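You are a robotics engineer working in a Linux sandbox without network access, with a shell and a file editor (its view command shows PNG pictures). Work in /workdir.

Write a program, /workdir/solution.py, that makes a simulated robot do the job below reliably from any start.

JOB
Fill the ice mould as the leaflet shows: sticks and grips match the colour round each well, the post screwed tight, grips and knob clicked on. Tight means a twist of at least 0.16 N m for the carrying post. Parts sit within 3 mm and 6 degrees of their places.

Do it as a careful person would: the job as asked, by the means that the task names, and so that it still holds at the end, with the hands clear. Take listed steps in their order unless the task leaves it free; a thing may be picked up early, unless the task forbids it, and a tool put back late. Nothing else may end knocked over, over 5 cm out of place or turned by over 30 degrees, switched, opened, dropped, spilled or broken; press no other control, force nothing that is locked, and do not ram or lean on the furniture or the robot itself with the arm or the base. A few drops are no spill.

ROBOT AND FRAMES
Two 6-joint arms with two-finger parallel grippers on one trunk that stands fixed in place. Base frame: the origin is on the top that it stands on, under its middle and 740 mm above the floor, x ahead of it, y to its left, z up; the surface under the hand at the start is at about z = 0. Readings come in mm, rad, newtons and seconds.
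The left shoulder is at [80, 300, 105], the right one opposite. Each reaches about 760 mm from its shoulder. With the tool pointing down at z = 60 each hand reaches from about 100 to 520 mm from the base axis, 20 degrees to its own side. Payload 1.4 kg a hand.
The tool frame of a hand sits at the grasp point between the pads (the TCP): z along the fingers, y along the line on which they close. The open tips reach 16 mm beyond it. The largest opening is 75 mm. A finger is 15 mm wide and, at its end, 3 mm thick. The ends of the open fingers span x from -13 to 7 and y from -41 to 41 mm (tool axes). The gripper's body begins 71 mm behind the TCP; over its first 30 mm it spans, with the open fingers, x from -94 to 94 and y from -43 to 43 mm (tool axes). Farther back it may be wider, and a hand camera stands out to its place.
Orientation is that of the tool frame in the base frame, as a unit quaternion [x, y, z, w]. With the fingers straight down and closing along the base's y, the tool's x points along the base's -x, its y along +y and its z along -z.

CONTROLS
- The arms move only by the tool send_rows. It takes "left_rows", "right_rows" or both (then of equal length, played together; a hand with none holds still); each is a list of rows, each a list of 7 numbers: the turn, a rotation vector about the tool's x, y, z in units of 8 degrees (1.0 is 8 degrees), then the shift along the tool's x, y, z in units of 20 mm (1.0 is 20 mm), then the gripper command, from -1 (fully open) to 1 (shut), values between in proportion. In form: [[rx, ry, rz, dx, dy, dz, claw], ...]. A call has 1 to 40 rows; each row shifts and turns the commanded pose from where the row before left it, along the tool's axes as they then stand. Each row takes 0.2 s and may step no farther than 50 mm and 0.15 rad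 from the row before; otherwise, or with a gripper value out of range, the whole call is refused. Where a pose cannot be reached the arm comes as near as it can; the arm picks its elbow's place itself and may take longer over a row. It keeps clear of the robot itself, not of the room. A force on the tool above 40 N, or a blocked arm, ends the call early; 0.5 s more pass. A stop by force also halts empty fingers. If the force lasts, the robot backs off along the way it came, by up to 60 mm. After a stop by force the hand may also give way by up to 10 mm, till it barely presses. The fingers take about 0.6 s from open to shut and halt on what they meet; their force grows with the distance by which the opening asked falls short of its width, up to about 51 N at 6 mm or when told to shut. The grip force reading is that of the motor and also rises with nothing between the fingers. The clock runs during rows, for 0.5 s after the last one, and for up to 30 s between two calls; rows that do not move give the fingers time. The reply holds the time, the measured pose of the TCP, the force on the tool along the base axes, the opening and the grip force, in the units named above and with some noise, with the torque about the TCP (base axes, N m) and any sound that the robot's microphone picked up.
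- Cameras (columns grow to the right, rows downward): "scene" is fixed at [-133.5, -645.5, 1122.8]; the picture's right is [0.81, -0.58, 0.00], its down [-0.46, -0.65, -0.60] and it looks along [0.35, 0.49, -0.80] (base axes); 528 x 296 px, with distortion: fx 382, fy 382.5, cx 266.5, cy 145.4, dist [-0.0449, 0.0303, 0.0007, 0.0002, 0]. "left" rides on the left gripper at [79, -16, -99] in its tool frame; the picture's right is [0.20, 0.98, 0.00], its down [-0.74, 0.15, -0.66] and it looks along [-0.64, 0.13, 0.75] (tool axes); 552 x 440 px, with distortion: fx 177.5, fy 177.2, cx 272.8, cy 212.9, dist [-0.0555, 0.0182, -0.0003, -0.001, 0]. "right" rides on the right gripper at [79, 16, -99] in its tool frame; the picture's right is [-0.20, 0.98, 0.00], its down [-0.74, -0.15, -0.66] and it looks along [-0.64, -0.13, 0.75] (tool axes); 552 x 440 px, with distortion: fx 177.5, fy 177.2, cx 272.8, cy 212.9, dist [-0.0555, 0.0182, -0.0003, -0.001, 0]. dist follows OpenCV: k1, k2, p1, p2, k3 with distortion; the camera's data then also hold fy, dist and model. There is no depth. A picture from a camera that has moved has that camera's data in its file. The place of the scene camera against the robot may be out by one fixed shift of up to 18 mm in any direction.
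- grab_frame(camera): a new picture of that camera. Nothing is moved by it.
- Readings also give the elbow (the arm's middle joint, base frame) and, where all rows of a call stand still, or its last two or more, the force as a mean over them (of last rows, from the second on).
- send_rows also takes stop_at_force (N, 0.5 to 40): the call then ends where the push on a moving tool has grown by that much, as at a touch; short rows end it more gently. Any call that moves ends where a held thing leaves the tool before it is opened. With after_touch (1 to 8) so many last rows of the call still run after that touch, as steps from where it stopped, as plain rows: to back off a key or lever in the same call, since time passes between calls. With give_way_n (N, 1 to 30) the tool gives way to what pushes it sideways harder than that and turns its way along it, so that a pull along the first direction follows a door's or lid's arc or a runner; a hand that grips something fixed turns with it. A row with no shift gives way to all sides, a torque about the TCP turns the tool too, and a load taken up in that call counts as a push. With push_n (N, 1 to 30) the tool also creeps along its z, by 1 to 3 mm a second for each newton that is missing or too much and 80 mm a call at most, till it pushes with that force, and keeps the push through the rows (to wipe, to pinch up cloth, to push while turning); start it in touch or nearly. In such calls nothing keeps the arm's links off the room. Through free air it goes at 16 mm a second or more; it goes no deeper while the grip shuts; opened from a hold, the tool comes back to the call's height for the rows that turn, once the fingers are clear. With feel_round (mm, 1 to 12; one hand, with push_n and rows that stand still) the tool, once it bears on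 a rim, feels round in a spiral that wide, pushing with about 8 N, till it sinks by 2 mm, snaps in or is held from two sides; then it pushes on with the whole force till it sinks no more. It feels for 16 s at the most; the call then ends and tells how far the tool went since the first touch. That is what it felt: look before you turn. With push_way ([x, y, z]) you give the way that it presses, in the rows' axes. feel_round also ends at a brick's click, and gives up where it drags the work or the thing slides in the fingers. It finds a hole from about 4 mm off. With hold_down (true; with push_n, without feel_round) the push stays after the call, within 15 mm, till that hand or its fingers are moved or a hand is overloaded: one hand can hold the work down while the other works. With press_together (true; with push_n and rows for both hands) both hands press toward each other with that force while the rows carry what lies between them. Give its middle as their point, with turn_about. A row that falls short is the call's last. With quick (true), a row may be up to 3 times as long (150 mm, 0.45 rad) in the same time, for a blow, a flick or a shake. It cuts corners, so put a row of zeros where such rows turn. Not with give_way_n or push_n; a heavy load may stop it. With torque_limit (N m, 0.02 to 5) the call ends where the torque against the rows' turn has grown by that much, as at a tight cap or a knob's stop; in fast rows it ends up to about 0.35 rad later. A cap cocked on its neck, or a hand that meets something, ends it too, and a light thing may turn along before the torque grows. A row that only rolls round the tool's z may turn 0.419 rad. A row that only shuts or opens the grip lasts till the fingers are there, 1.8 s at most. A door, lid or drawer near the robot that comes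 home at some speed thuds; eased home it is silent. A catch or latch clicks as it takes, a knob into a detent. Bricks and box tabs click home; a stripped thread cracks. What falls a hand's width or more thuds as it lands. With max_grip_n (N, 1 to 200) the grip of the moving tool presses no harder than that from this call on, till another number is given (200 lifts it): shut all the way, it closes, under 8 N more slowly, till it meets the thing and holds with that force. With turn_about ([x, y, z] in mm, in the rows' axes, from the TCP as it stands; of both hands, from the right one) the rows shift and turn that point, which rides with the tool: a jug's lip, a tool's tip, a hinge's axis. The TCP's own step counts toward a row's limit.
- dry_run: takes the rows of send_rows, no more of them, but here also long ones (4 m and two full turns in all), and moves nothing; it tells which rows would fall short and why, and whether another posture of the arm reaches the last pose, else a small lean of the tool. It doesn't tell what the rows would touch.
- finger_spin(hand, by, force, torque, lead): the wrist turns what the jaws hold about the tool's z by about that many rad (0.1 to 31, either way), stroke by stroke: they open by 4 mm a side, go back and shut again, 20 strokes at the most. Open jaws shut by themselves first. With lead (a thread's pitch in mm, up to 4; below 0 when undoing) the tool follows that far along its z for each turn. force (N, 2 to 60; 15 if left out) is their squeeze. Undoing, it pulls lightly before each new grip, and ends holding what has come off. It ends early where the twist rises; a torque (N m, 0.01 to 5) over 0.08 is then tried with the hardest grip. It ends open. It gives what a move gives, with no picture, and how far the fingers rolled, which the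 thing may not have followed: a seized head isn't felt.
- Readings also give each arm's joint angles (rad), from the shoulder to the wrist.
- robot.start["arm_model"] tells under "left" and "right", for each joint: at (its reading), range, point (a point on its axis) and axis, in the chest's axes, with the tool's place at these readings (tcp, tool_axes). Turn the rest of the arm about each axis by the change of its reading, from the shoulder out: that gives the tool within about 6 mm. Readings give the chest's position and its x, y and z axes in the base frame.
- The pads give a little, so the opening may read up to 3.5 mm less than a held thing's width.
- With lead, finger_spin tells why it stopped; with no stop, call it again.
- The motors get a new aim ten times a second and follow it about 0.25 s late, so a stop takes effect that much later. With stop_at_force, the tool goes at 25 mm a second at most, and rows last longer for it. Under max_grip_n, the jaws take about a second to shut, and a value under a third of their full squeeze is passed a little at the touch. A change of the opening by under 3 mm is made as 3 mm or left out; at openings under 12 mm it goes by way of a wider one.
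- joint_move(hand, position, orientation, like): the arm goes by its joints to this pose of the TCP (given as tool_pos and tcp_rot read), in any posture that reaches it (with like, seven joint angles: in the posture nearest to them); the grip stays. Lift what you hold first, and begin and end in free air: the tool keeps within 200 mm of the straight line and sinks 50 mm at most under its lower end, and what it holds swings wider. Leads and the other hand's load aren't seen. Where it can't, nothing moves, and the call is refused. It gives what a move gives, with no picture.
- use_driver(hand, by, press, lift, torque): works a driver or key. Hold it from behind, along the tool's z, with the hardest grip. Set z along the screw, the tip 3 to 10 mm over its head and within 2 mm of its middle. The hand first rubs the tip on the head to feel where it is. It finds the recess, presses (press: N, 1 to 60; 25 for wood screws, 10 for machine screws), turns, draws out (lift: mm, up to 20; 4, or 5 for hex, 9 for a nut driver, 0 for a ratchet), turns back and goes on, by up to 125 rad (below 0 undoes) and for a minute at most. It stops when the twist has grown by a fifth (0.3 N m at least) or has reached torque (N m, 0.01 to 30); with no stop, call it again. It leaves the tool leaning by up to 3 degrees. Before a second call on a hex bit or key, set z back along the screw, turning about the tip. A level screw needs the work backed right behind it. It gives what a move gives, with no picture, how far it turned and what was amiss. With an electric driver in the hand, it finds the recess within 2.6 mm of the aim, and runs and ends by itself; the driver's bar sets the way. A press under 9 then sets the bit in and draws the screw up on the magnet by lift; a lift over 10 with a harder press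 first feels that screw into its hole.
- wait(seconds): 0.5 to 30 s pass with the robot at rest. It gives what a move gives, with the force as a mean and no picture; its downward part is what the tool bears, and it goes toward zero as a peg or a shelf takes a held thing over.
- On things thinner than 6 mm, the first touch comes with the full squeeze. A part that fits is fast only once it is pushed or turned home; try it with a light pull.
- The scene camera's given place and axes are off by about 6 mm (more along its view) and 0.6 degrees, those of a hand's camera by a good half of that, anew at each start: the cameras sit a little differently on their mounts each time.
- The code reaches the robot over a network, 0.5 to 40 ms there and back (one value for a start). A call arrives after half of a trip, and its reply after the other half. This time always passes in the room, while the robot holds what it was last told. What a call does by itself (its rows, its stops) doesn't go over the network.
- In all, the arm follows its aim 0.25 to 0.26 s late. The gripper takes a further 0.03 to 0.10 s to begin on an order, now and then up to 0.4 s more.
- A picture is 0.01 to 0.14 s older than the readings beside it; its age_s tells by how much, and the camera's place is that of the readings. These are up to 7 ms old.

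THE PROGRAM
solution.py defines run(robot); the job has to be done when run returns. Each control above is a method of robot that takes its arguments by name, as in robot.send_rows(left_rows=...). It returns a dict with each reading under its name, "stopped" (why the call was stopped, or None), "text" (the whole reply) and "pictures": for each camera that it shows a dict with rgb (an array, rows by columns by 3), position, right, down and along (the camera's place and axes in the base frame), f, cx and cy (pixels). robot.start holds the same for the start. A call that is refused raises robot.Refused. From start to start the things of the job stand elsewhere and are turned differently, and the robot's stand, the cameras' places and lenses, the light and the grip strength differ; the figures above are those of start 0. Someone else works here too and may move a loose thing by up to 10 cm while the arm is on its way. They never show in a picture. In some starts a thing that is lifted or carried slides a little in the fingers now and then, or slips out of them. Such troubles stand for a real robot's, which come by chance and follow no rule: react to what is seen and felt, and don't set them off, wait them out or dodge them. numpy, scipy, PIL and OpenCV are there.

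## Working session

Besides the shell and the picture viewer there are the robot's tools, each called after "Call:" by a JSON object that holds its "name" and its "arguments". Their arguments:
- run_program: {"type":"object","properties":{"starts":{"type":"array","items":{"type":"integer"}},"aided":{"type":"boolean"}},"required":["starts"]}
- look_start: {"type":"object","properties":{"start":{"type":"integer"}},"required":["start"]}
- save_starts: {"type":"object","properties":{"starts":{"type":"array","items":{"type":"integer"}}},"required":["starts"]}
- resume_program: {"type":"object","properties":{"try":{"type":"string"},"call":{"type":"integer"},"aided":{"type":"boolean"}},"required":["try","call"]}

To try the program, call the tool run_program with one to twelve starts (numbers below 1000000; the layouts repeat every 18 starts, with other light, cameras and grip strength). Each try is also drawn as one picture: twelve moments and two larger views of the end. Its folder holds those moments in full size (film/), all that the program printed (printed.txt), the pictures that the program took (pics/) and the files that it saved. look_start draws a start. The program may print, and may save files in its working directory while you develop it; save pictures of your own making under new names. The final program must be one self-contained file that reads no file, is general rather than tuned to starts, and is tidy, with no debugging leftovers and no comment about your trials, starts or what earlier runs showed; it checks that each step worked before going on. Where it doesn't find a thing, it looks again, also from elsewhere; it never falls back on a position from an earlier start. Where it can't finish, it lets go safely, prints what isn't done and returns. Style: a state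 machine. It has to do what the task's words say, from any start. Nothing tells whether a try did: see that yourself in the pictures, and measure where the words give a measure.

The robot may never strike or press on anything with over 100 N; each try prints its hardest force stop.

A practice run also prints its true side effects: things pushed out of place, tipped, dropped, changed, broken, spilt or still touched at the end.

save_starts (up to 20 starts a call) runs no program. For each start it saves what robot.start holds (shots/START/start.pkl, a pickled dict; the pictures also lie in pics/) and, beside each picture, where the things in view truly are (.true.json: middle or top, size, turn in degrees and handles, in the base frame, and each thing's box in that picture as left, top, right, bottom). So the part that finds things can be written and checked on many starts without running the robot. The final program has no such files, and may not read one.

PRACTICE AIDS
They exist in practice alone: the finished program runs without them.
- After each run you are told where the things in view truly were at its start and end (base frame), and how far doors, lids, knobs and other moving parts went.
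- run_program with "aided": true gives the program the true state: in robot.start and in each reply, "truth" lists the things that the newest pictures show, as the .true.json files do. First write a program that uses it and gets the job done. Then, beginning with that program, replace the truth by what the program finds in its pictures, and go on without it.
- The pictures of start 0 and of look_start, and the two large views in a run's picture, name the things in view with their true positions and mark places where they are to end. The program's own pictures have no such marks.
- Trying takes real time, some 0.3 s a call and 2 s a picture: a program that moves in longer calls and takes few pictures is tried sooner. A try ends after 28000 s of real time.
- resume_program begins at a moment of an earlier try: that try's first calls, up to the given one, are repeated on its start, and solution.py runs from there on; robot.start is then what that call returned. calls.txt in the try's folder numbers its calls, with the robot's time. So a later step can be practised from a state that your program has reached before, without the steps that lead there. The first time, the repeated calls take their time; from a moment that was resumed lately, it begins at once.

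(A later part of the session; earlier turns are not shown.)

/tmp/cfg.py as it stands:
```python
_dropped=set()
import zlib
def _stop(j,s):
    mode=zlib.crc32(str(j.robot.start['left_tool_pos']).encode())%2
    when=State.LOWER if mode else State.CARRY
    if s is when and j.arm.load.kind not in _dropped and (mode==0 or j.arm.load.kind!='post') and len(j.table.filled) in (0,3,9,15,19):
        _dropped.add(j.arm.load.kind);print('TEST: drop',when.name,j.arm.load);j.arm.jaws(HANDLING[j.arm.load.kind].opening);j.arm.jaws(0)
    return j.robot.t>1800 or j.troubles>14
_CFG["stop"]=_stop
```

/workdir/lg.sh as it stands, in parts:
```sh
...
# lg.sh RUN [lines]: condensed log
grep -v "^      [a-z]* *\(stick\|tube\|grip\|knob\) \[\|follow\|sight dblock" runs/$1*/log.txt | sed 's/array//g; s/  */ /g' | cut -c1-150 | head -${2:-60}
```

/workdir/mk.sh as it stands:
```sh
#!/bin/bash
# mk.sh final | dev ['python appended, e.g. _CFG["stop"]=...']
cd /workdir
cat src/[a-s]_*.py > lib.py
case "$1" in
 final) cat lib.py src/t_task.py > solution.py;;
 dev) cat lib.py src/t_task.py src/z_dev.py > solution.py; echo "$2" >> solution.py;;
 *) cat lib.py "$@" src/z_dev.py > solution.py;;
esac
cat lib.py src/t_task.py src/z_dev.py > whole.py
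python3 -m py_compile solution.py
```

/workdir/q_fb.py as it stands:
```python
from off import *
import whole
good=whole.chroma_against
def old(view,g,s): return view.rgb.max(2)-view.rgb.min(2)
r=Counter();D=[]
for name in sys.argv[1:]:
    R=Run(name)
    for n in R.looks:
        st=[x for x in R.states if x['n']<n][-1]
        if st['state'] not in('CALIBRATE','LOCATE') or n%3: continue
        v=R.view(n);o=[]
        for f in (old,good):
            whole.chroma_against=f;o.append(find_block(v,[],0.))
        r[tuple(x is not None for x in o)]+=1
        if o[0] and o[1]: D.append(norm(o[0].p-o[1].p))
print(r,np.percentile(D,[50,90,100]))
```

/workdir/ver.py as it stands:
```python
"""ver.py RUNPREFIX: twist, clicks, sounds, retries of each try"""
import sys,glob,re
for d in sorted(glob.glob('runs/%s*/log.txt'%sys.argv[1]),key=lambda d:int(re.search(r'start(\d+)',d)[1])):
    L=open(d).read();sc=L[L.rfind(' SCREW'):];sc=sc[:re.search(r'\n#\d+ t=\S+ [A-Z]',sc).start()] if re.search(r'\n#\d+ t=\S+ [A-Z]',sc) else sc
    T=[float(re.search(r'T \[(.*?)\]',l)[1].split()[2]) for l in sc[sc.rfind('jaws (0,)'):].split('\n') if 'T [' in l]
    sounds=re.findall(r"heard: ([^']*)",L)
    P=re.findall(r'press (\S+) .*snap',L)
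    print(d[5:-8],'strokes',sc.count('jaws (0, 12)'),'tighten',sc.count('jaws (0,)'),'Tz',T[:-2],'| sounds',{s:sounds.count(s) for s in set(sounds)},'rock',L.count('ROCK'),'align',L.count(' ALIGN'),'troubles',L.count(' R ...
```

```bash
cd /workdir && sed -i 's/ or n%3: continue/ or n%2: continue/' q_fb.py; (OMP_NUM_THREADS=1 python3 q_fb.py 036_start103 024_start11{2,4,5,6,7,8,9}  > /tmp/a1 2>&1 & OMP_NUM_THREADS=1 python3 q_fb.py 023_start10{0,1,2,3,4,5,6,7,8,9} > /tmp/a2 2>&1; wait); cat /tmp/a1 /tmp/a2 | tail -4; (OMP_NUM_THREADS=1 python3 mock.py 0 2 4 6 8 14 > /tmp/a1 2>&1 & OMP_NUM_THREADS=1 python3 mock.py 1 3 5 7 9 17 > /tmp/a2 2>&1; wait); cat /tmp/a1 /tmp/a2 | cut -c1-200 | tail -30
```

```text
Counter({(True, True): 72}) [0.04 0.11 0.23]
Counter({(True, True): 84}) [0.05 0.13 0.27]
The mould is filled.
4 (0, 0) sim 676 cpu 6 calls 266 pics 163 dry 19 margins {} minvis [(78, 'stick', 5), (78, 'stick', 5)] 
    poRNone:18/21 tuR5:16/13 tuL4:10/45 tuL0:12/33 tuL3:16/29 tuL1:17/25 tuL2:18/25 stL5:10/45 stL4:15/41 stL0:18/25 stL3:17/21 stL1:18/21 stL2:18/21 grR0:17/21 grR1:17/21 grR5:17/21 grR2:17/21 grR4:1
The mould is filled.
6 (0, 0) sim 666 cpu 6 calls 274 pics 163 dry 27 margins {} minvis [(96, 'grip', 0), (99, 'stick', 5)] 
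    poRNone:18/21 tuL5:16/13 tuL4:17/13 tuL0:16/13 tuL3:16/25 tuL1:17/25 tuL2:18/25 stL5:18/21 stL4:18/21 stL0:18/21 stL3:18/21 stL1:18/21 stL2:18/21 grR0:16/25 grR1:17/21 grR5:17/21 grR2:17/21 grR4:1
The mould is filled.
8 (0, 0) sim 680 cpu 6 calls 268 pics 163 dry 15 margins {} minvis [(99, 'stick', 4), (100, 'grip', 0)] 
    poRNone:18/21 tuR5:16/13 tuR4:17/25 tuL0:11/37 tuL3:16/33 tuL1:17/25 tuL2:18/25 stR5:18/21 stL4:11/45 stL0:17/33 stL3:17/29 stL1:18/21 stL2:18/21 grR0:17/21 grR5:17/21 grR1:17/21 grR4:17/21 grR2:1
The mould is filled.
14 (0, 0) sim 677 cpu 6 calls 264 pics 163 dry 16 margins {} minvis [(95, 'stick', 4), (100, 'grip', 0)] 
    poRNone:18/21 tuR5:16/13 tuR4:17/25 tuL0:13/45 tuL3:16/33 tuL1:17/25 tuL2:18/25 stR5:18/21 stL4:9/45 stL0:17/33 stL3:16/29 stL1:18/21 stL2:18/21 grR0:17/21 grR5:17/21 grR1:17/21 grR4:17/21 grR2:17
The mould is filled.
1 (0, 0) sim 682 cpu 6 calls 262 pics 163 dry 197 margins {} minvis [(98, 'stick', 5), (104, 'stick', 5)] 
    poRNone:18/21 tuL5:16/13 tuL4:17/13 tuL0:11/1 tuL3:16/25 tuL1:17/25 tuL2:18/25 stL5:18/21 stL4:18/21 stL0:18/21 stL3:18/21 stL1:18/21 stL2:18/21 grR0:17/17 grR1:17/21 grR5:16/9 grR2:17/21 grR4:17/
The mould is filled.
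3 (0, 0) sim 669 cpu 6 calls 274 pics 163 dry 21 margins {} minvis [(95, 'grip', 0), (97, 'stick', 5)] 
    poRNone:18/21 tuL5:14/17 tuL4:17/13 tuL0:16/13 tuL3:17/25 tuL1:17/25 tuL2:18/25 stL5:17/21 stL4:18/21 stL0:18/21 stL3:18/21 stL1:18/21 stL2:18/21 grR0:16/25 grR1:16/21 grR5:17/21 grR2:17/21 grR4:1
The mould is filled.
5 (0, 0) sim 677 cpu 6 calls 275 pics 164 dry 26 margins {} minvis [(94, 'stick', 5), (94, 'grip', 0)] 
    poRNone:18/21 tuL5:14/17 tuL4:15/13 tuL0:15/13 tuL3:17/25 tuL1:17/25 tuL2:18/25 stL5:17/25 stL4:18/21 stL0:18/21 stL3:18/21 stL1:18/21 stL2:18/21 grR0:16/21 grR1:17/21 grR5:17/21 grR2:17/21 grR4:1
The mould is filled.
7 (0, 0) sim 668 cpu 6 calls 266 pics 163 dry 24 margins {} minvis [(88, 'stick', 5), (95, 'stick', 5)] 
    poRNone:18/21 tuR5:16/13 tuL4:8/45 tuL0:16/33 tuL3:16/29 tuL1:17/25 tuL2:18/25 stL5:14/41 stL4:14/37 stL0:18/21 stL3:18/21 stL1:18/21 stL2:18/21 grR0:17/21 grR1:17/21 grR5:17/21 grR2:17/21 grR4:17
The mould is filled.
9 (0, 0) sim 661 cpu 6 calls 262 pics 163 dry 38 margins {} minvis [(96, 'stick', 5), (97, 'grip', 0)] 
    poRNone:18/21 tuL5:14/17 tuL4:15/13 tuL0:16/13 tuL3:16/25 tuL1:17/25 tuL2:18/25 stL5:18/21 stL4:18/21 stL0:18/21 stL3:18/21 stL1:18/21 stL2:18/21 grR0:17/21 grR1:17/21 grR5:17/21 grR2:17/21 grR4:1
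The mould is filled.
17 (0, 0) sim 662 cpu 6 calls 270 pics 163 dry 26 margins {} minvis [(98, 'stick', 5), (101, 'grip', 0)] 
    poRNone:18/21 tuL5:16/13 tuL4:17/13 tuL0:16/13 tuL3:16/25 tuL1:17/25 tuL2:18/25 stL5:18/21 stL4:18/21 stL0:18/21 stL3:18/21 stL1:18/21 stL2:18/21 grR0:17/21 grR1:17/21 grR5:17/21 grR2:17/21 grR4:1
```

```bash
cd /workdir && rm -rf src_037 && cp -r src src_037 && ./mk.sh dev '_CFG["stop"]=lambda j,s:j.robot.t>1600 or j.troubles>12' && cp /tmp/cfg.py cfg_drop.py
```

```text
(no output)
```

Call:
{"name": "run_program", "arguments": {"starts": [123,124,125,126,127,128,129,130,131,132,133,134]}}

```text
start 123: the program ran to its end; ended at 808 s after 616 calls; force stops 0; side effects: none; picture: runs/037_start123/film.png
truly, at the start (base frame, mm): freezer block middle [313.0, 45.0, 22.0], turned -83.0 degrees; mould tube middle [212.0, 385.0, 29.0], turned -90.0 degrees; cucumber stick middle [347.0, 235.0, 34.0], turned -90.0 degrees; mould tube middle [212.0, 310.0, 29.0], turned -90.0 degrees; carrot stick middle [347.0, 385.0, 34.0], turned -90.0 degrees; mould tube middle [212.0, 235.0, 29.0], turned -90.0 degrees; beetroot stick middle [407.0, 310.0, 34.0], turned -90.0 degrees; mould tube middle [272.0, 385.0, 29.0], turned -90.0 degrees; cucumber stick middle [407.0, 385.0, 34.0], turned -90.0 degrees; mould tube middle [272.0, 310.0, 29.0], turned -90.0 degrees; carrot stick middle [407.0, 235.0, 34.0], turned -90.0 degrees; mould tube middle [272.0, 235.0, 29.0], turned -90.0 degrees; beetroot stick middle [347.0, 310.0, 34.0], turned -90.0 degrees; carrying post middle [389.0, -186.0, 61.0], turned -87.0 degrees; carrying knob middle [394.0, -281.0, 20.0], turned -87.0 degrees; green grip middle [272.0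, -243.0, 29.0], turned -87.0 degrees
truly, at the end (base frame, mm): freezer block middle [313.0, 45.0, 22.0], turned -83.0 degrees; mould tube middle [364.0, 84.0, 35.0], turned 76.0 degrees; cucumber stick middle [321.0, -20.0, 44.0], turned -138.0 degrees; mould tube middle [372.0, 20.0, 35.0], turned -140.0 degrees; carrot stick middle [373.0, 19.0, 44.0], turned -159.0 degrees; mould tube middle [321.0, -19.0, 35.0], turned -158.0 degrees; beetroot stick middle [262.0, 8.0, 44.0], turned -145.0 degrees; mould tube middle [254.0, 69.0, 35.0], turned -148.0 degrees; cucumber stick middle [307.0, 109.0, 44.0], turned -138.0 degrees; mould tube middle [262.0, 6.0, 35.0], turned -77.0 degrees; carrot stick middle [253.0, 70.0, 44.0], turned -122.0 degrees; mould tube middle [304.0, 108.0, 35.0], turned -165.0 degrees; beetroot stick middle [364.0, 84.0, 44.0], turned -135.0 degrees; carrying post middle [313.0, 45.0, 85.0], turned -45.0 degrees; carrying knob middle [313.0, 45.0, 144.0], turned -34.0 degrees; green grip middle [321.0, -19.0, 76.0], turned -40.0 degrees
The mould is filled.
real 1562 s, cpu 46 s, 616 calls, sim 808 s

start 124: the program ran to its end; ended at 816 s after 619 calls; force stops 0; side effects: none; picture: runs/037_start124/film.png
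truly, at the start (base frame, mm): freezer block middle [384.0, 1.0, 22.0], turned -102.0 degrees; mould tube middle [265.0, 357.0, 29.0], turned -94.0 degrees; cucumber stick middle [389.0, 199.0, 34.0], turned -94.0 degrees; mould tube middle [260.0, 283.0, 29.0], turned -94.0 degrees; carrot stick middle [399.0, 349.0, 34.0], turned -94.0 degrees; mould tube middle [255.0, 208.0, 29.0], turned -94.0 degrees; beetroot stick middle [454.0, 270.0, 34.0], turned -94.0 degrees; mould tube middle [324.0, 354.0, 29.0], turned -94.0 degrees; cucumber stick middle [459.0, 345.0, 34.0], turned -94.0 degrees; mould tube middle [320.0, 279.0, 29.0], turned -94.0 degrees; carrot stick middle [449.0, 195.0, 34.0], turned -94.0 degrees; mould tube middle [315.0, 204.0, 29.0], turned -94.0 degrees; beetroot stick middle [394.0, 274.0, 34.0], turned -94.0 degrees; carrying post middle [454.0, -214.0, 61.0], turned -89.0 degrees; carrying knob middle [455.0, -309.0, 20.0], turned -89.0 degrees; green grip middle [335.0, -265.0, 29.0], turned -89.0 degrees
truly, at the end (base frame, mm): freezer block middle [296.0, 28.0, 22.0], turned -100.0 degrees; mould tube middle [356.0, 50.0, 35.0], turned -73.0 degrees; cucumber stick middle [285.0, -35.0, 44.0], turned -157.0 degrees; mould tube middle [345.0, -14.0, 35.0], turned -120.0 degrees; mould tube middle [285.0, -36.0, 35.0], turned -151.0 degrees; beetroot stick middle [235.0, 5.0, 44.0], turned -140.0 degrees; mould tube middle [247.0, 69.0, 35.0], turned -143.0 degrees; cucumber stick middle [307.0, 89.0, 44.0], turned -140.0 degrees; mould tube middle [235.0, 6.0, 35.0], turned -69.0 degrees; carrot stick middle [247.0, 69.0, 44.0], turned -122.0 degrees; mould tube middle [307.0, 91.0, 35.0], turned -162.0 degrees; beetroot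 stick middle [356.0, 51.0, 44.0], turned -147.0 degrees; carrying post middle [296.0, 28.0, 85.0], turned -43.0 degrees; carrying knob middle [296.0, 28.0, 144.0], turned -36.0 degrees; green grip middle [285.0, -36.0, 76.0], turned -48.0 degrees; orange grip middle [247.0, 69.0, 76.0], turned -18.0 degrees
The mould is filled.
real 1500 s, cpu 48 s, 619 calls, sim 816 s

start 125: the program ran to its end; ended at 853 s after 647 calls; force stops 0; side effects: none; picture: runs/037_start125/film.png
truly, at the start (base frame, mm): freezer block middle [344.0, 3.0, 22.0], turned -82.0 degrees; mould tube middle [273.0, 362.0, 29.0], turned -98.0 degrees; cucumber stick middle [385.0, 194.0, 34.0], turned -98.0 degrees; mould tube middle [262.0, 288.0, 29.0], turned -98.0 degrees; carrot stick middle [407.0, 342.0, 34.0], turned -98.0 degrees; mould tube middle [251.0, 213.0, 29.0], turned -98.0 degrees; beetroot stick middle [455.0, 259.0, 34.0], turned -98.0 degrees; mould tube middle [332.0, 353.0, 29.0], turned -98.0 degrees; cucumber stick middle [466.0, 333.0, 34.0], turned -98.0 degrees; mould tube middle [321.0, 279.0, 29.0], turned -98.0 degrees; carrot stick middle [444.0, 185.0, 34.0], turned -98.0 degrees; mould tube middle [311.0, 205.0, 29.0], turned -98.0 degrees; beetroot stick middle [396.0, 268.0, 34.0], turned -98.0 degrees; carrying post middle [408.0, -208.0, 61.0], turned -84.0 degrees; carrying knob middle [418.0, -302.0, 20.0], turned -84.0 degrees; green grip middle [294.0, -270.0, 29.0], turned -84.0 degrees
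truly, at the end (base frame, mm): freezer block middle [344.0, 3.0, 22.0], turned -82.0 degrees; mould tube middle [395.0, 43.0, 35.0], turned 130.0 degrees; cucumber stick middle [353.0, -63.0, 44.0], turned -137.0 degrees; mould tube middle [404.0, -21.0, 35.0], turned -145.0 degrees; carrot stick middle [404.0, -21.0, 44.0], turned -157.0 degrees; mould tube middle [353.0, -60.0, 35.0], turned -138.0 degrees; beetroot stick middle [292.0, -37.0, 44.0], turned -146.0 degrees; mould tube middle [285.0, 27.0, 35.0], turned -139.0 degrees; cucumber stick middle [337.0, 66.0, 44.0], turned -142.0 degrees; mould tube middle [294.0, -36.0, 35.0], turned -67.0 degrees; carrot stick middle [285.0, 28.0, 44.0], turned -131.0 degrees; mould tube middle [336.0, 66.0, 35.0], turned -157.0 degrees; beetroot stick middle [394.0, 43.0, 44.0], turned -137.0 degrees; carrying post middle [344.0, 3.0, 85.0], turned -45.0 degrees; carrying knob middle [344.0, 3.0, 144.0], turned -37.0 degrees; green grip middle [353.0, -60.0, 76.0], turned -52.0 degrees
The mould is filled.
real 1611 s, cpu 46 s, 647 calls, sim 853 s

start 126: the program ran to its end; ended at 760 s after 591 calls; force stops 0; side effects: none; picture: runs/037_start126/film.png
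truly, at the start (base frame, mm): freezer block middle [353.0, -12.0, 22.0], turned -84.0 degrees; mould tube middle [262.0, 335.0, 29.0], turned -90.0 degrees; cucumber stick middle [397.0, 185.0, 34.0], turned -90.0 degrees; mould tube middle [262.0, 260.0, 29.0], turned -90.0 degrees; carrot stick middle [397.0, 335.0, 34.0], turned -90.0 degrees; mould tube middle [262.0, 185.0, 29.0], turned -90.0 degrees; beetroot stick middle [457.0, 260.0, 34.0], turned -90.0 degrees; mould tube middle [322.0, 335.0, 29.0], turned -90.0 degrees; cucumber stick middle [457.0, 335.0, 34.0], turned -90.0 degrees; mould tube middle [322.0, 260.0, 29.0], turned -90.0 degrees; carrot stick middle [457.0, 185.0, 34.0], turned -90.0 degrees; mould tube middle [322.0, 185.0, 29.0], turned -90.0 degrees; beetroot stick middle [397.0, 260.0, 34.0], turned -90.0 degrees; carrying post middle [444.0, -209.0, 61.0], turned -90.0 degrees; carrying knob middle [443.0, -304.0, 20.0], turned -90.0 degrees; green grip middle [323.0, -258.0, 29.0], turned -90.0 degrees
truly, at the end (base frame, mm): freezer block middle [353.0, -12.0, 22.0], turned -84.0 degrees; mould tube middle [411.0, -38.0, 35.0], turned -126.0 degrees; cucumber stick middle [361.0, -76.0, 44.0], turned -136.0 degrees; mould tube middle [360.0, -76.0, 35.0], turned -150.0 degrees; carrot stick middle [411.0, -38.0, 44.0], turned -149.0 degrees; mould tube middle [405.0, 26.0, 35.0], turned -170.0 degrees; beetroot stick middle [303.0, -50.0, 44.0], turned -138.0 degrees; mould tube middle [301.0, -50.0, 35.0], turned -75.0 degrees; cucumber stick middle [347.0, 51.0, 44.0], turned -137.0 degrees; mould tube middle [346.0, 52.0, 35.0], turned -162.0 degrees; carrot stick middle [293.0, 14.0, 44.0], turned -125.0 degrees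; mould tube middle [295.0, 14.0, 35.0], turned -100.0 degrees; beetroot stick middle [404.0, 26.0, 44.0], turned -130.0 degrees; carrying post middle [353.0, -12.0, 85.0], turned -48.0 degrees; carrying knob middle [353.0, -12.0, 144.0], turned -44.0 degrees; green grip middle [360.0, -76.0, 76.0], turned -61.0 degrees
The mould is filled.
real 1353 s, cpu 42 s, 591 calls, sim 760 s

start 127: the program ran to its end; ended at 831 s after 975 calls; force stops 0; side effects: none; picture: runs/037_start127/film.png
truly, at the start (base frame, mm): freezer block middle [288.0, -51.0, 22.0], turned -96.0 degrees; mould tube middle [162.0, 285.0, 29.0], turned -90.0 degrees; cucumber stick middle [297.0, 135.0, 34.0], turned -90.0 degrees; mould tube middle [162.0, 210.0, 29.0], turned -90.0 degrees; carrot stick middle [297.0, 285.0, 34.0], turned -90.0 degrees; mould tube middle [162.0, 135.0, 29.0], turned -90.0 degrees; beetroot stick middle [357.0, 210.0, 34.0], turned -90.0 degrees; mould tube middle [222.0, 285.0, 29.0], turned -90.0 degrees; cucumber stick middle [357.0, 285.0, 34.0], turned -90.0 degrees; mould tube middle [222.0, 210.0, 29.0], turned -90.0 degrees; carrot stick middle [357.0, 135.0, 34.0], turned -90.0 degrees; mould tube middle [222.0, 135.0, 29.0], turned -90.0 degrees; beetroot stick middle [297.0, 210.0, 34.0], turned -90.0 degrees; carrying post middle [351.0, -287.0, 61.0], turned -93.0 degrees; carrying knob middle [346.0, -382.0, 20.0], turned -93.0 degrees; green grip middle [228.0, -331.0, 29.0], turned -93.0 degrees
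truly, at the end (base frame, mm): freezer block middle [288.0, -51.0, 22.0], turned -96.0 degrees; mould tube middle [345.0, -24.0, 35.0], turned -116.0 degrees; cucumber stick middle [283.0, -117.0, 44.0], turned -129.0 degrees; mould tube middle [340.0, -88.0, 35.0], turned -103.0 degrees; mould tube middle [294.0, 14.0, 35.0], turned -148.0 degrees; beetroot stick middle [230.0, -79.0, 44.0], turned -140.0 degrees; mould tube middle [281.0, -115.0, 35.0], turned -176.0 degrees; cucumber stick middle [294.0, 13.0, 44.0], turned -127.0 degrees; mould tube middle [229.0, -78.0, 35.0], turned -73.0 degrees; carrot stick middle [234.0, -14.0, 44.0], turned -107.0 degrees; mould tube middle [235.0, -13.0, 35.0], turned -78.0 degrees; beetroot stick middle [345.0, -24.0, 44.0], turned -132.0 degrees; carrying post middle [288.0, -51.0, 85.0], turned -58.0 degrees; carrying knob middle [288.0, -51.0, 144.0], turned -33.0 degrees; green grip middle [281.0, -115.0, 76.0], turned -39.0 degrees; orange grip middle [340.0, -88.0, 76.0], turned 3.0 degrees
PICK: the tube isn't where it was
The mould is filled.
real 1802 s, cpu 51 s, 975 calls, sim 831 s

start 128: the program ran to its end; ended at 842 s after 730 calls; force stops 0; side effects: none; picture: runs/037_start128/film.png
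truly, at the start (base frame, mm): freezer block middle [255.0, -143.0, 22.0], turned -86.0 degrees; mould tube middle [162.0, 185.0, 29.0], turned -90.0 degrees; cucumber stick middle [297.0, 35.0, 34.0], turned -90.0 degrees; mould tube middle [162.0, 110.0, 29.0], turned -90.0 degrees; carrot stick middle [297.0, 185.0, 34.0], turned -90.0 degrees; mould tube middle [162.0, 35.0, 29.0], turned -90.0 degrees; beetroot stick middle [357.0, 110.0, 34.0], turned -90.0 degrees; mould tube middle [222.0, 185.0, 29.0], turned -90.0 degrees; cucumber stick middle [357.0, 185.0, 34.0], turned -90.0 degrees; mould tube middle [222.0, 110.0, 29.0], turned -90.0 degrees; carrot stick middle [357.0, 35.0, 34.0], turned -90.0 degrees; mould tube middle [222.0, 35.0, 29.0], turned -90.0 degrees; beetroot stick middle [297.0, 110.0, 34.0], turned -90.0 degrees; carrying post middle [345.0, -384.0, 61.0], turned -92.0 degrees; carrying knob middle [342.0, -479.0, 20.0], turned -92.0 degrees; green grip middle [224.0, -430.0, 29.0], turned -92.0 degrees
truly, at the end (base frame, mm): freezer block middle [255.0, -143.0, 22.0], turned -86.0 degrees; mould tube middle [308.0, -107.0, 35.0], turned 61.0 degrees; cucumber stick middle [251.0, -81.0, 44.0], turned -115.0 degrees; mould tube middle [197.0, -115.0, 35.0], turned -66.0 degrees; carrot stick middle [314.0, -171.0, 44.0], turned -171.0 degrees; beetroot stick middle [308.0, -108.0, 44.0], turned -154.0 degrees; mould tube middle [202.0, -180.0, 35.0], turned -97.0 degrees; mould tube middle [251.0, -80.0, 35.0], turned -126.0 degrees; carrot stick middle [197.0, -116.0, 44.0], turned -85.0 degrees; mould tube middle [313.0, -171.0, 35.0], turned 169.0 degrees; beetroot stick middle [201.0, -181.0, 44.0], turned -113.0 degrees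; carrying post middle [255.0, -143.0, 85.0], turned -30.0 degrees; carrying knob middle [255.0, -143.0, 144.0], turned -33.0 degrees; green grip middle [260.0, -207.0, 76.0], turned -27.0 degrees; orange grip middle [197.0, -115.0, 76.0], turned 26.0 degrees; purple grip middle [308.0, -107.0, 76.0], turned -7.0 degrees
PICK: the tube stands a little aside
The mould is filled.
real 1619 s, cpu 50 s, 730 calls, sim 842 s

start 129: the program ran to its end; ended at 824 s after 631 calls; force stops 0; side effects: none; picture: runs/037_start129/film.png
truly, at the start (base frame, mm): freezer block middle [374.0, 10.0, 22.0], turned -96.0 degrees; mould tube middle [262.0, 335.0, 29.0], turned -90.0 degrees; cucumber stick middle [397.0, 185.0, 34.0], turned -90.0 degrees; mould tube middle [262.0, 260.0, 29.0], turned -90.0 degrees; carrot stick middle [397.0, 335.0, 34.0], turned -90.0 degrees; mould tube middle [262.0, 185.0, 29.0], turned -90.0 degrees; beetroot stick middle [457.0, 260.0, 34.0], turned -90.0 degrees; mould tube middle [322.0, 335.0, 29.0], turned -90.0 degrees; cucumber stick middle [457.0, 335.0, 34.0], turned -90.0 degrees; mould tube middle [322.0, 260.0, 29.0], turned -90.0 degrees; carrot stick middle [457.0, 185.0, 34.0], turned -90.0 degrees; mould tube middle [322.0, 185.0, 29.0], turned -90.0 degrees; beetroot stick middle [397.0, 260.0, 34.0], turned -90.0 degrees; carrying post middle [438.0, -240.0, 61.0], turned -96.0 degrees; carrying knob middle [429.0, -335.0, 20.0], turned -96.0 degrees; green grip middle [314.0, -278.0, 29.0], turned -96.0 degrees
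truly, at the end (base frame, mm): freezer block middle [374.0, 10.0, 22.0], turned -96.0 degrees; mould tube middle [426.0, -28.0, 35.0], turned -126.0 degrees; cucumber stick middle [370.0, -55.0, 44.0], turned -138.0 degrees; mould tube middle [368.0, -53.0, 35.0], turned -159.0 degrees; mould tube middle [432.0, 36.0, 35.0], turned -57.0 degrees; beetroot stick middle [314.0, -17.0, 44.0], turned -138.0 degrees; mould tube middle [380.0, 73.0, 35.0], turned -179.0 degrees; cucumber stick middle [382.0, 73.0, 44.0], turned -131.0 degrees; mould tube middle [316.0, -17.0, 35.0], turned -72.0 degrees; carrot stick middle [323.0, 46.0, 44.0], turned -112.0 degrees; mould tube middle [322.0, 47.0, 35.0], turned -91.0 degrees; beetroot stick middle [431.0, 37.0, 44.0], turned -139.0 degrees; carrying post middle [374.0, 10.0, 85.0], turned -52.0 degrees; carrying knob middle [374.0, 10.0, 144.0], turned -44.0 degrees; green grip middle [368.0, -53.0, 76.0], turned -60.0 degrees; orange grip middle [426.0, -28.0, 76.0], turned -24.0 degrees
The mould is filled.
real 1599 s, cpu 44 s, 631 calls, sim 824 s

start 130: the program ran to its end; ended at 768 s after 600 calls; force stops 0; side effects: none; picture: runs/037_start130/film.png
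truly, at the start (base frame, mm): freezer block middle [371.0, -97.0, 22.0], turned -92.0 degrees; mould tube middle [266.0, 254.0, 29.0], turned -95.0 degrees; cucumber stick middle [389.0, 94.0, 34.0], turned -95.0 degrees; carrot stick middle [401.0, 243.0, 34.0], turned -95.0 degrees; beetroot stick middle [455.0, 164.0, 34.0], turned -95.0 degrees; mould tube middle [326.0, 249.0, 29.0], turned -95.0 degrees; cucumber stick middle [461.0, 239.0, 34.0], turned -95.0 degrees; mould tube middle [320.0, 174.0, 29.0], turned -95.0 degrees; carrot stick middle [449.0, 89.0, 34.0], turned -95.0 degrees; mould tube middle [314.0, 100.0, 29.0], turned -95.0 degrees; beetroot stick middle [395.0, 169.0, 34.0], turned -95.0 degrees; carrying post middle [439.0, -337.0, 61.0], turned -92.0 degrees; carrying knob middle [435.0, -432.0, 20.0], turned -92.0 degrees; green grip middle [317.0, -382.0, 29.0], turned -92.0 degrees; orange grip middle [254.0, -455.0, 29.0], turned -92.0 degrees; purple grip middle [260.0, -305.0, 29.0], turned -92.0 degrees
truly, at the end (base frame, mm): freezer block middle [371.0, -97.0, 22.0], turned -92.0 degrees; mould tube middle [370.0, -161.0, 35.0], turned -108.0 degrees; cucumber stick middle [369.0, -161.0, 44.0], turned -76.0 degrees; mould tube middle [428.0, -67.0, 35.0], turned 173.0 degrees; carrot stick middle [427.0, -130.0, 44.0], turned 180.0 degrees; mould tube middle [425.0, -131.0, 35.0], turned -168.0 degrees; beetroot stick middle [315.0, -128.0, 44.0], turned -134.0 degrees; mould tube middle [315.0, -127.0, 35.0], turned -84.0 degrees; cucumber stick middle [373.0, -35.0, 44.0], turned -128.0 degrees; mould tube middle [373.0, -33.0, 35.0], turned -150.0 degrees; carrot stick middle [318.0, -62.0, 44.0], turned -122.0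 degrees; mould tube middle [317.0, -63.0, 35.0], turned -89.0 degrees; beetroot stick middle [429.0, -67.0, 44.0], turned -126.0 degrees; carrying post middle [371.0, -97.0, 85.0], turned -51.0 degrees; carrying knob middle [371.0, -97.0, 144.0], turned -38.0 degrees; green grip middle [370.0, -161.0, 76.0], turned -47.0 degrees
The mould is filled.
real 1403 s, cpu 45 s, 600 calls, sim 768 s

start 131: the program ran to its end; ended at 821 s after 630 calls; force stops 0; side effects: none; picture: runs/037_start131/film.png
truly, at the start (base frame, mm): freezer block middle [373.0, -7.0, 22.0], turned -98.0 degrees; mould tube middle [259.0, 368.0, 29.0], turned -94.0 degrees; cucumber stick middle [383.0, 208.0, 34.0], turned -94.0 degrees; mould tube middle [254.0, 293.0, 29.0], turned -94.0 degrees; carrot stick middle [394.0, 358.0, 34.0], turned -94.0 degrees; mould tube middle [248.0, 219.0, 29.0], turned -94.0 degrees; beetroot stick middle [448.0, 279.0, 34.0], turned -94.0 degrees; mould tube middle [319.0, 364.0, 29.0], turned -94.0 degrees; cucumber stick middle [454.0, 353.0, 34.0], turned -94.0 degrees; mould tube middle [314.0, 289.0, 29.0], turned -94.0 degrees; carrot stick middle [443.0, 204.0, 34.0], turned -94.0 degrees; mould tube middle [308.0, 214.0, 29.0], turned -94.0 degrees; beetroot stick middle [388.0, 283.0, 34.0], turned -94.0 degrees; carrying post middle [423.0, -226.0, 61.0], turned -91.0 degrees; carrying knob middle [420.0, -321.0, 20.0], turned -91.0 degrees; green grip middle [301.0, -273.0, 29.0], turned -91.0 degrees
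truly, at the end (base frame, mm): freezer block middle [373.0, -7.0, 22.0], turned -98.0 degrees; mould tube middle [432.0, 17.0, 35.0], turned 133.0 degrees; cucumber stick middle [361.0, -71.0, 44.0], turned -94.0 degrees; mould tube middle [363.0, -70.0, 35.0], turned -91.0 degrees; mould tube middle [423.0, -47.0, 35.0], turned -58.0 degrees; beetroot stick middle [313.0, -29.0, 44.0], turned -128.0 degrees; mould tube middle [322.0, 32.0, 35.0], turned -152.0 degrees; cucumber stick middle [382.0, 57.0, 44.0], turned -137.0 degrees; mould tube middle [313.0, -31.0, 35.0], turned -62.0 degrees; carrot stick middle [322.0, 34.0, 44.0], turned -125.0 degrees; mould tube middle [382.0, 56.0, 35.0], turned -171.0 degrees; beetroot stick middle [431.0, 18.0, 44.0], turned -148.0 degrees; carrying post middle [373.0, -7.0, 85.0], turned -54.0 degrees; carrying knob middle [373.0, -7.0, 144.0], turned -45.0 degrees; green grip middle [363.0, -70.0, 76.0], turned -61.0 degrees; orange grip middle [423.0, -47.0, 76.0], turned -24.0 degrees
The mould is filled.
real 1545 s, cpu 45 s, 630 calls, sim 821 s

start 132: the program ran to its end; ended at 779 s after 601 calls; force stops 0; side effects: none; picture: runs/037_start132/film.png
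truly, at the start (base frame, mm): freezer block middle [352.0, 12.0, 22.0], turned -87.0 degrees; mould tube middle [262.0, 335.0, 29.0], turned -90.0 degrees; cucumber stick middle [397.0, 185.0, 34.0], turned -90.0 degrees; mould tube middle [262.0, 260.0, 29.0], turned -90.0 degrees; carrot stick middle [397.0, 335.0, 34.0], turned -90.0 degrees; mould tube middle [262.0, 185.0, 29.0], turned -90.0 degrees; beetroot stick middle [457.0, 260.0, 34.0], turned -90.0 degrees; mould tube middle [322.0, 335.0, 29.0], turned -90.0 degrees; cucumber stick middle [457.0, 335.0, 34.0], turned -90.0 degrees; mould tube middle [322.0, 260.0, 29.0], turned -90.0 degrees; carrot stick middle [457.0, 185.0, 34.0], turned -90.0 degrees; mould tube middle [322.0, 185.0, 29.0], turned -90.0 degrees; beetroot stick middle [397.0, 260.0, 34.0], turned -90.0 degrees; carrying post middle [419.0, -197.0, 61.0], turned -83.0 degrees; carrying knob middle [431.0, -291.0, 20.0], turned -83.0 degrees; green grip middle [306.0, -262.0, 29.0], turned -83.0 degrees
truly, at the end (base frame, mm): freezer block middle [352.0, 12.0, 22.0], turned -87.0 degrees; mould tube middle [409.0, -17.0, 35.0], turned -153.0 degrees; cucumber stick middle [357.0, -53.0, 44.0], turned -129.0 degrees; mould tube middle [355.0, -52.0, 35.0], turned -149.0 degrees; mould tube middle [406.0, 46.0, 35.0], turned -52.0 degrees; beetroot stick middle [298.0, -22.0, 44.0], turned -136.0 degrees; mould tube middle [298.0, -23.0, 35.0], turned -71.0 degrees; cucumber stick middle [351.0, 77.0, 44.0], turned -132.0 degrees; mould tube middle [348.0, 76.0, 35.0], turned -166.0 degrees; carrot stick middle [296.0, 41.0, 44.0], turned -123.0 degrees; mould tube middle [295.0, 41.0, 35.0], turned -104.0 degrees; beetroot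 stick middle [406.0, 47.0, 44.0], turned -132.0 degrees; carrying post middle [352.0, 12.0, 85.0], turned -44.0 degrees; carrying knob middle [352.0, 12.0, 144.0], turned -38.0 degrees; green grip middle [355.0, -52.0, 76.0], turned -52.0 degrees; orange grip middle [409.0, -17.0, 76.0], turned -13.0 degrees
The mould is filled.
real 1433 s, cpu 42 s, 601 calls, sim 779 s

start 133: the program ran to its end; ended at 786 s after 594 calls; force stops 0; side effects: none; picture: runs/037_start133/film.png
truly, at the start (base frame, mm): freezer block middle [356.0, -84.0, 22.0], turned -86.0 degrees; mould tube middle [264.0, 246.0, 29.0], turned -93.0 degrees; cucumber stick middle [391.0, 90.0, 34.0], turned -93.0 degrees; carrot stick middle [398.0, 239.0, 34.0], turned -93.0 degrees; beetroot stick middle [455.0, 162.0, 34.0], turned -93.0 degrees; mould tube middle [323.0, 243.0, 29.0], turned -93.0 degrees; cucumber stick middle [458.0, 237.0, 34.0], turned -93.0 degrees; mould tube middle [320.0, 168.0, 29.0], turned -93.0 degrees; carrot stick middle [451.0, 87.0, 34.0], turned -93.0 degrees; mould tube middle [316.0, 93.0, 29.0], turned -93.0 degrees; beetroot stick middle [395.0, 165.0, 34.0], turned -93.0 degrees; carrying post middle [443.0, -292.0, 61.0], turned -93.0 degrees; carrying knob middle [438.0, -387.0, 20.0], turned -93.0 degrees; green grip middle [320.0, -336.0, 29.0], turned -93.0 degrees; orange grip middle [256.0, -407.0, 29.0], turned -93.0 degrees; purple grip middle [264.0, -258.0, 29.0], turned -93.0 degrees
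truly, at the end (base frame, mm): freezer block middle [356.0, -84.0, 22.0], turned -86.0 degrees; mould tube middle [360.0, -147.0, 35.0], turned -94.0 degrees; cucumber stick middle [359.0, -148.0, 44.0], turned -69.0 degrees; mould tube middle [409.0, -48.0, 35.0], turned -165.0 degrees; carrot stick middle [413.0, -112.0, 44.0], turned -176.0 degrees; mould tube middle [413.0, -112.0, 35.0], turned 160.0 degrees; beetroot stick middle [303.0, -120.0, 44.0], turned -135.0 degrees; mould tube middle [303.0, -120.0, 35.0], turned -83.0 degrees; cucumber stick middle [352.0, -22.0, 44.0], turned -136.0 degrees; mould tube middle [350.0, -20.0, 35.0], turned -151.0 degrees; carrot stick middle [297.0, -55.0, 44.0], turned -122.0 degrees; mould tube middle [298.0, -56.0, 35.0], turned -84.0 degrees; beetroot stick middle [409.0, -49.0, 44.0], turned -111.0 degrees; carrying post middle [356.0, -84.0, 85.0], turned -51.0 degrees; carrying knob middle [356.0, -84.0, 144.0], turned -44.0 degrees; green grip middle [360.0, -147.0, 76.0], turned -58.0 degrees
The mould is filled.
real 1429 s, cpu 44 s, 594 calls, sim 786 s

start 134: the program ran to its end; ended at 875 s after 693 calls; force stops 0; side effects: none; picture: runs/037_start134/film.png
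truly, at the start (base frame, mm): freezer block middle [393.0, -128.0, 22.0], turned -89.0 degrees; mould tube middle [262.0, 185.0, 29.0], turned -90.0 degrees; cucumber stick middle [397.0, 35.0, 34.0], turned -90.0 degrees; mould tube middle [262.0, 110.0, 29.0], turned -90.0 degrees; carrot stick middle [397.0, 185.0, 34.0], turned -90.0 degrees; mould tube middle [262.0, 35.0, 29.0], turned -90.0 degrees; beetroot stick middle [457.0, 110.0, 34.0], turned -90.0 degrees; mould tube middle [322.0, 185.0, 29.0], turned -90.0 degrees; cucumber stick middle [457.0, 185.0, 34.0], turned -90.0 degrees; mould tube middle [322.0, 110.0, 29.0], turned -90.0 degrees; carrot stick middle [457.0, 35.0, 34.0], turned -90.0 degrees; mould tube middle [322.0, 35.0, 29.0], turned -90.0 degrees; beetroot stick middle [397.0, 110.0, 34.0], turned -90.0 degrees; carrying post middle [442.0, -358.0, 61.0], turned -86.0 degrees; carrying knob middle [448.0, -453.0, 20.0], turned -86.0 degrees; green grip middle [325.0, -416.0, 29.0], turned -86.0 degrees
truly, at the end (base frame, mm): freezer block middle [393.0, -128.0, 22.0], turned -89.0 degrees; mould tube middle [337.0, -97.0, 35.0], turned -111.0 degrees; cucumber stick middle [393.0, -64.0, 44.0], turned -99.0 degrees; mould tube middle [448.0, -95.0, 35.0], turned -96.0 degrees; carrot stick middle [337.0, -98.0, 44.0], turned -121.0 degrees; mould tube middle [449.0, -158.0, 35.0], turned -154.0 degrees; beetroot stick middle [338.0, -160.0, 44.0], turned -123.0 degrees; mould tube middle [339.0, -161.0, 35.0], turned -92.0 degrees; cucumber stick middle [393.0, -191.0, 44.0], turned -123.0 degrees; mould tube middle [391.0, -64.0, 35.0], turned -108.0 degrees; carrot stick middle [451.0, -159.0, 44.0], turned -77.0 degrees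; mould tube middle [394.0, -192.0, 35.0], turned -44.0 degrees; beetroot stick middle [448.0, -94.0, 44.0], turned -97.0 degrees; carrying post middle [393.0, -128.0, 85.0], turned -46.0 degrees; carrying knob middle [393.0, -128.0, 144.0], turned -37.0 degrees; green grip middle [394.0, -192.0, 76.0], turned -44.0 degrees
PICK: the tube stands a little aside
LOWER: the tube doesn't go into place
PICK: the tube stands a little aside
The mould is filled.
real 1722 s, cpu 52 s, 693 calls, sim 875 s
```

```bash
cd /workdir; python3 ver.py 037 | cut -c1-160; ls runs/037_start125 runs/037_start125/film | head -40; python3 - <<'E'
import json,glob
f=glob.glob('/workdir/shots/0/pics/*scene*.true.json')[0]
for t in json.load(open(f))['things'][:4]: print(t)
E
```

```text
037_start123 strokes 8 tighten 1 Tz [0.15, 0.32, 0.41] | sounds {'snap': 7} rock 7 align 20 troubles 0 checks 21
037_start124 strokes 10 tighten 1 Tz [0.12, 0.33, 0.36] | sounds {'snap': 7} rock 8 align 23 troubles 0 checks 20
037_start125 strokes 13 tighten 1 Tz [0.07, 0.38, 0.41] | sounds {'snap': 7} rock 8 align 24 troubles 0 checks 20
037_start126 strokes 9 tighten 1 Tz [0.09, 0.3, 0.3, 0.36] | sounds {'snap': 7} rock 3 align 21 troubles 0 checks 20
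037_start127 strokes 7 tighten 1 Tz [0.17, 0.34, 0.37] | sounds {'snap': 7} rock 8 align 20 troubles 1 checks 20
037_start128 strokes 8 tighten 1 Tz [0.1, 0.27, 0.37] | sounds {'snap': 7} rock 8 align 23 troubles 1 checks 20
037_start129 strokes 13 tighten 1 Tz [0.2, 0.35, 0.09] | sounds {'snap': 7} rock 7 align 21 troubles 0 checks 20
037_start130 strokes 8 tighten 1 Tz [0.14, 0.33] | sounds {'snap': 7} rock 5 align 20 troubles 0 checks 20
037_start131 strokes 13 tighten 1 Tz [0.15, 0.42] | sounds {'snap': 7} rock 4 align 21 troubles 0 checks 20
037_start132 strokes 12 tighten 1 Tz [0.18, 0.37] | sounds {'snap': 7} rock 3 align 20 troubles 0 checks 20
037_start133 strokes 9 tighten 1 Tz [0.18, 0.32, 0.38] | sounds {'snap': 7} rock 4 align 20 troubles 0 checks 20
037_start134 strokes 10 tighten 1 Tz [0.18, 0.35, 0.38] | sounds {'snap': 7} rock 9 align 26 troubles 3 checks 20
runs/037_start125:
calls.txt
film
film.png
log.txt
pics
printed.txt
rec.pkl
solution.py

runs/037_start125/film:
00_0s.png
01_29s.png
02_68s.png
03_100s.png
04_145s.png
05_192s.png
06_277s.png
07_346s.png
08_480s.png
09_597s.png
10_777s.png
11_853s.png
{'name': 'freezer block', 'centre': [353.0, -12.0, 22.0], 'size': [200.0, 200.0, 44.0], 'yaw': -84.0, 'tilt': 0, 'foot_top_z': [0.0, 44.0], 'box': [246, 129, 299, 178]}
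{'name': 'mould tube', 'centre': [262.0, 335.0, 29.0], 'size': [34.0, 34.0, 50.0], 'yaw': -90.0, 'tilt': 0, 'foot_top_z': [4.0, 54.0], 'box': [198, 96, 208, 111]}
{'name': 'cucumber stick', 'centre': [397.0, 185.0, 34.0], 'size': [23.0, 23.0, 60.0], 'yaw': -90.0, 'tilt': 0, 'foot_top_z': [4.0, 64.0], 'box': [250, 103, 256, 117]}
{'name': 'mould tube', 'centre': [262.0, 260.0, 29.0], 'size': [34.0, 34.0, 50.0], 'yaw': -90.0, 'tilt': 0, 'foot_top_z': [4.0, 54.0], 'box': [208, 108, 218, 123]}
```

```bash
cd /workdir && for s in 127 128 134; do grep -B3 -A1 "PICK: the" runs/037_start$s/log.txt | sed 's/array//g; s/  */ /g; s/Site(kind=//' | cut -c1-130; done; grep -B12 "LOWER: the" runs/037_start134/log.txt | sed 's/array//g; s/  */ /g; s/Site(kind=//' | cut -c1-130; grep -c ROCK runs/037*/log.txt | tr '\n' ' '
```

```text
 fit[check] tube shown 0.62 agreed 0.86 moved [-0.31 -0.19 -0. ]
#382 t=301 PICK left tube at [241.58 283.1 5.73] -> 'tube', well=4) merit 14 lean 14
 fit[pick] tube shown 1.00 agreed 0.12 moved [5.92 5.8 0.93]
PICK: the tube isn't where it was
#385 t=310 RECOVER 
 fit[check] tube shown 0.75 agreed 0.88 moved [-0.96 0.43 0.54]
#246 t=347 PICK left tube at [154.42 185.94 5.24] -> 'tube', well=4) merit 14 lean 34
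 fit[pick] tube shown 1.00 agreed 0.10 moved [5.72 4.33 0.65]
PICK: the tube stands a little aside
#249 t=353 RECOVER 
 fit[check] tube shown 1.00 agreed 0.61 moved [-0.64 -0.58 0.19]
#209 t=333 PICK left tube at [259.63 184.07 4.75] -> 'tube', well=1) merit 10 lean 38
 fit[pick] tube shown 1.00 agreed 0.49 moved [ 8.82 1.78 -3.27]
PICK: the tube stands a little aside
#212 t=338 RECOVER 
--
 fit[check] tube shown 1.00 agreed 0.89 moved [-0.72 0.06 0.54]
#376 t=503 PICK left tube at [259.17 36.07 3.74] -> 'tube', well=3) merit 19 lean 30
 fit[pick] tube shown 1.00 agreed 0.99 moved [-6.96 8.22 0.16]
PICK: the tube stands a little aside
#379 t=507 RECOVER 
 #286 sight dblock [ 0.34 -0.06 0.37] tilt [-0. -0.] offset [ 3.89 0.66 -2.17]
 #287 follow* err [ 0. -0.32 -2.01] rot 2 F [-12.1 8.3 -3.7] T [-0.13 -0.1 0. ] gap 32.8
#287 t=410 ALIGN 
 #288 sight dblock [-0.46 -0.56 0.96] tilt [0. 1.] offset [ 4.02 1.14 11.46]
 #290 sight dblock [0.42 0.49 1.15] tilt [-1. 1.] offset [-0.18 -0.69 5.41]
#290 t=412 LOWER 
 #291 follow* err [ 0.95 -0.35 5.63] rot 10 F [12.6 -7.1 2.9] T [ 0.07 0.08 -0.08] gap 32.5
 #292 sight dblock [-0.22 0.04 0.99] tilt [1. 1.] offset [ 1.62 -1.38 -2.03]
 ROCK tube
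 #293 follow* err [ 4.53 -2.04 4.92] rot 22 F [-12.3 9.8 -3.1] T [-0.15 -0.01 0.06] gap 32.5
 #294 sight dblock [-0.12 -0. 0.5 ] tilt [ 1. -1.] offset [ 6.1 -1.15 -2.23]
 #295 follow* err [ 1.96 -2. 1.02] rot 1 F [-11.4 9.3 -4.5] T [-0.08 -0.11 -0.01] gap 32.5
LOWER: the tube doesn't go into place
runs/037_start123/log.txt:7 runs/037_start124/log.txt:8 runs/037_start125/log.txt:8 runs/037_start126/log.txt:3 runs/037_start127/log.txt:8 runs/037_start128/log.txt:8 runs/037_start129/log.txt:7 runs/037_start130/log.txt:5 runs/037_start131/log.txt:4 runs/037_start132/log.txt:3 runs/037_start133/log.txt:4 runs/037_start134/log.txt:9 
```

```bash
cd /workdir && for d in runs/02[0-9]_* runs/019*; do n=$(grep -c "TRUE.*stick" $d/log.txt 2>/dev/null); [ "${n:-0}" -gt 0 ] && echo -n "$(basename $d):$n "; done; echo; grep -h "TRUE.*stick" runs/022*/log.txt | head -5; grep -A13 -m1 "PICK left green stick" runs/037_start125/log.txt | head -1;  grep -A24 -m1 "PICK left green stick" runs/037_start125/log.txt | sed 's/array//g; s/  */ /g' | cut -c1-140
```

```text
020_start22:6 020_start24:6 020_start25:6 020_start26:6 020_start27:6 020_start32:6 020_start33:6 020_start34:6 020_start35:6 021_start0:3 021_start1:3 021_start11:3 021_start12:3 021_start14:3 021_start16:3 021_start17:3 021_start2:3 021_start3:3 021_start5:2 021_start7:3 021_start9:3 022_start37:4 022_start38:6 022_start40:6 022_start42:6 022_start46:6 022_start48:6 022_start49:6 022_start50:5 022_start51:6 022_start53:6 019_start0:2 019_start13:6 019_start2:1 019_start8:6 
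      TRUE beetroot stick [ 2.88  2.07 -0.87] z 14.0 tilt 0
      TRUE beetroot stick [-2.71  1.84 -1.32] z 14.0 tilt 0
      TRUE cucumber stick [-3.6   0.61 -0.58] z 14.0 tilt 0
      TRUE carrot stick [-0.36 -0.5  -1.4 ] z 14.0 tilt 0
      TRUE cucumber stick [-2.42 -0.56 -0.75] z 14.0 tilt 0
#366 t=536 PICK left green stick at [385.91 190.43   4.56] -> Site(kind='stick', well=5) merit 19 lean 22
#366 t=536 PICK left green stick at [385.91 190.43 4.56] -> Site(kind='stick', well=5) merit 19 lean 22
 fit[pick] green stick shown 1.00 agreed 0.82 moved [ 1.21 -0.74 -0.1 ]
 fit[pick] green stick shown 1.00 agreed 0.82 moved [ 0.26 -0.17 0.25]
 #372 jaws (0,) gap 19.9 moved [ 0.34 -0.02 -0.16] F [-1.6 -1.3 4.6] T [0.13 0.11 0.06]
 #373 follow* err [-0.67 0.02 -1.2 ] rot 4 F [ 0.3 0.4 -5.2] T [-0.03 -0.11 0.01] gap 19.9
 load moved along -0.3 across 0.0 y -0.3 pivot -0.0
 load [19.29 -0.12 59.36] [-0.37 -0. -0.93]
#374 t=544 CARRY 
#376 t=549 ALIGN 
 #377 sight dblock [0.17 0.35 0.35] tilt [-7. -4.] offset [-2.27 0.45 49.47]
 load moved along 0.8 across -0.5 y 0.1 pivot 0.0
 #379 sight dblock [-0.27 -0.12 0.36] tilt [-4. -3.] offset [-0.65 1.92 35.99]
 #381 sight dblock [ 0.12 -0.05 0.1 ] tilt [-4. -4.] offset [ 0.47 0.57 40.57]
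#381 t=552 LOWER 
 #382 follow* err [ 0.61 -0.33 -2.51] rot 2 F [ 8.3 -10.2 4.1] T [ 0.13 0.05 -0.01] gap 19.9
 #383 sight dblock [0.15 0.15 0.24] tilt [-5. -3.] offset [ 0.64 -0.16 19.81]
 #384 follow* err [-0.26 -1.39 -0.45] rot 5 F [ 8. -9.7 2.3] T [0.21 0.03 0.04] gap 19.9
#384 t=556 RELEASE 
 #385 jaws (36,) gap 35.9 moved [ 0.38 0.28 -0.74] F [-0.9 0.7 -0.9] T [-0.01 -0.01 -0.02]
 #386 follow* err [-0.19 -0.75 0.18] rot 5 F [-7.7 9.5 -6.1] T [-0.07 -0.1 0. ] gap 35.9
#386 t=559 CHECK 
 #387 sight dblock [0.05 0.13 0.26] tilt [-10. -0.] 
 fit[check] green stick shown 1.00 agreed 0.79 moved [-0.76 -0.95 0.86]
#387 t=559 PICK left purple stick at [399.23 263.62 3.28] -> Site(kind='stick', well=1) merit 19 lean 22
 fit[pick] purple stick shown 1.00 agreed 0.68 moved [1.42 0.66 0.34]
```

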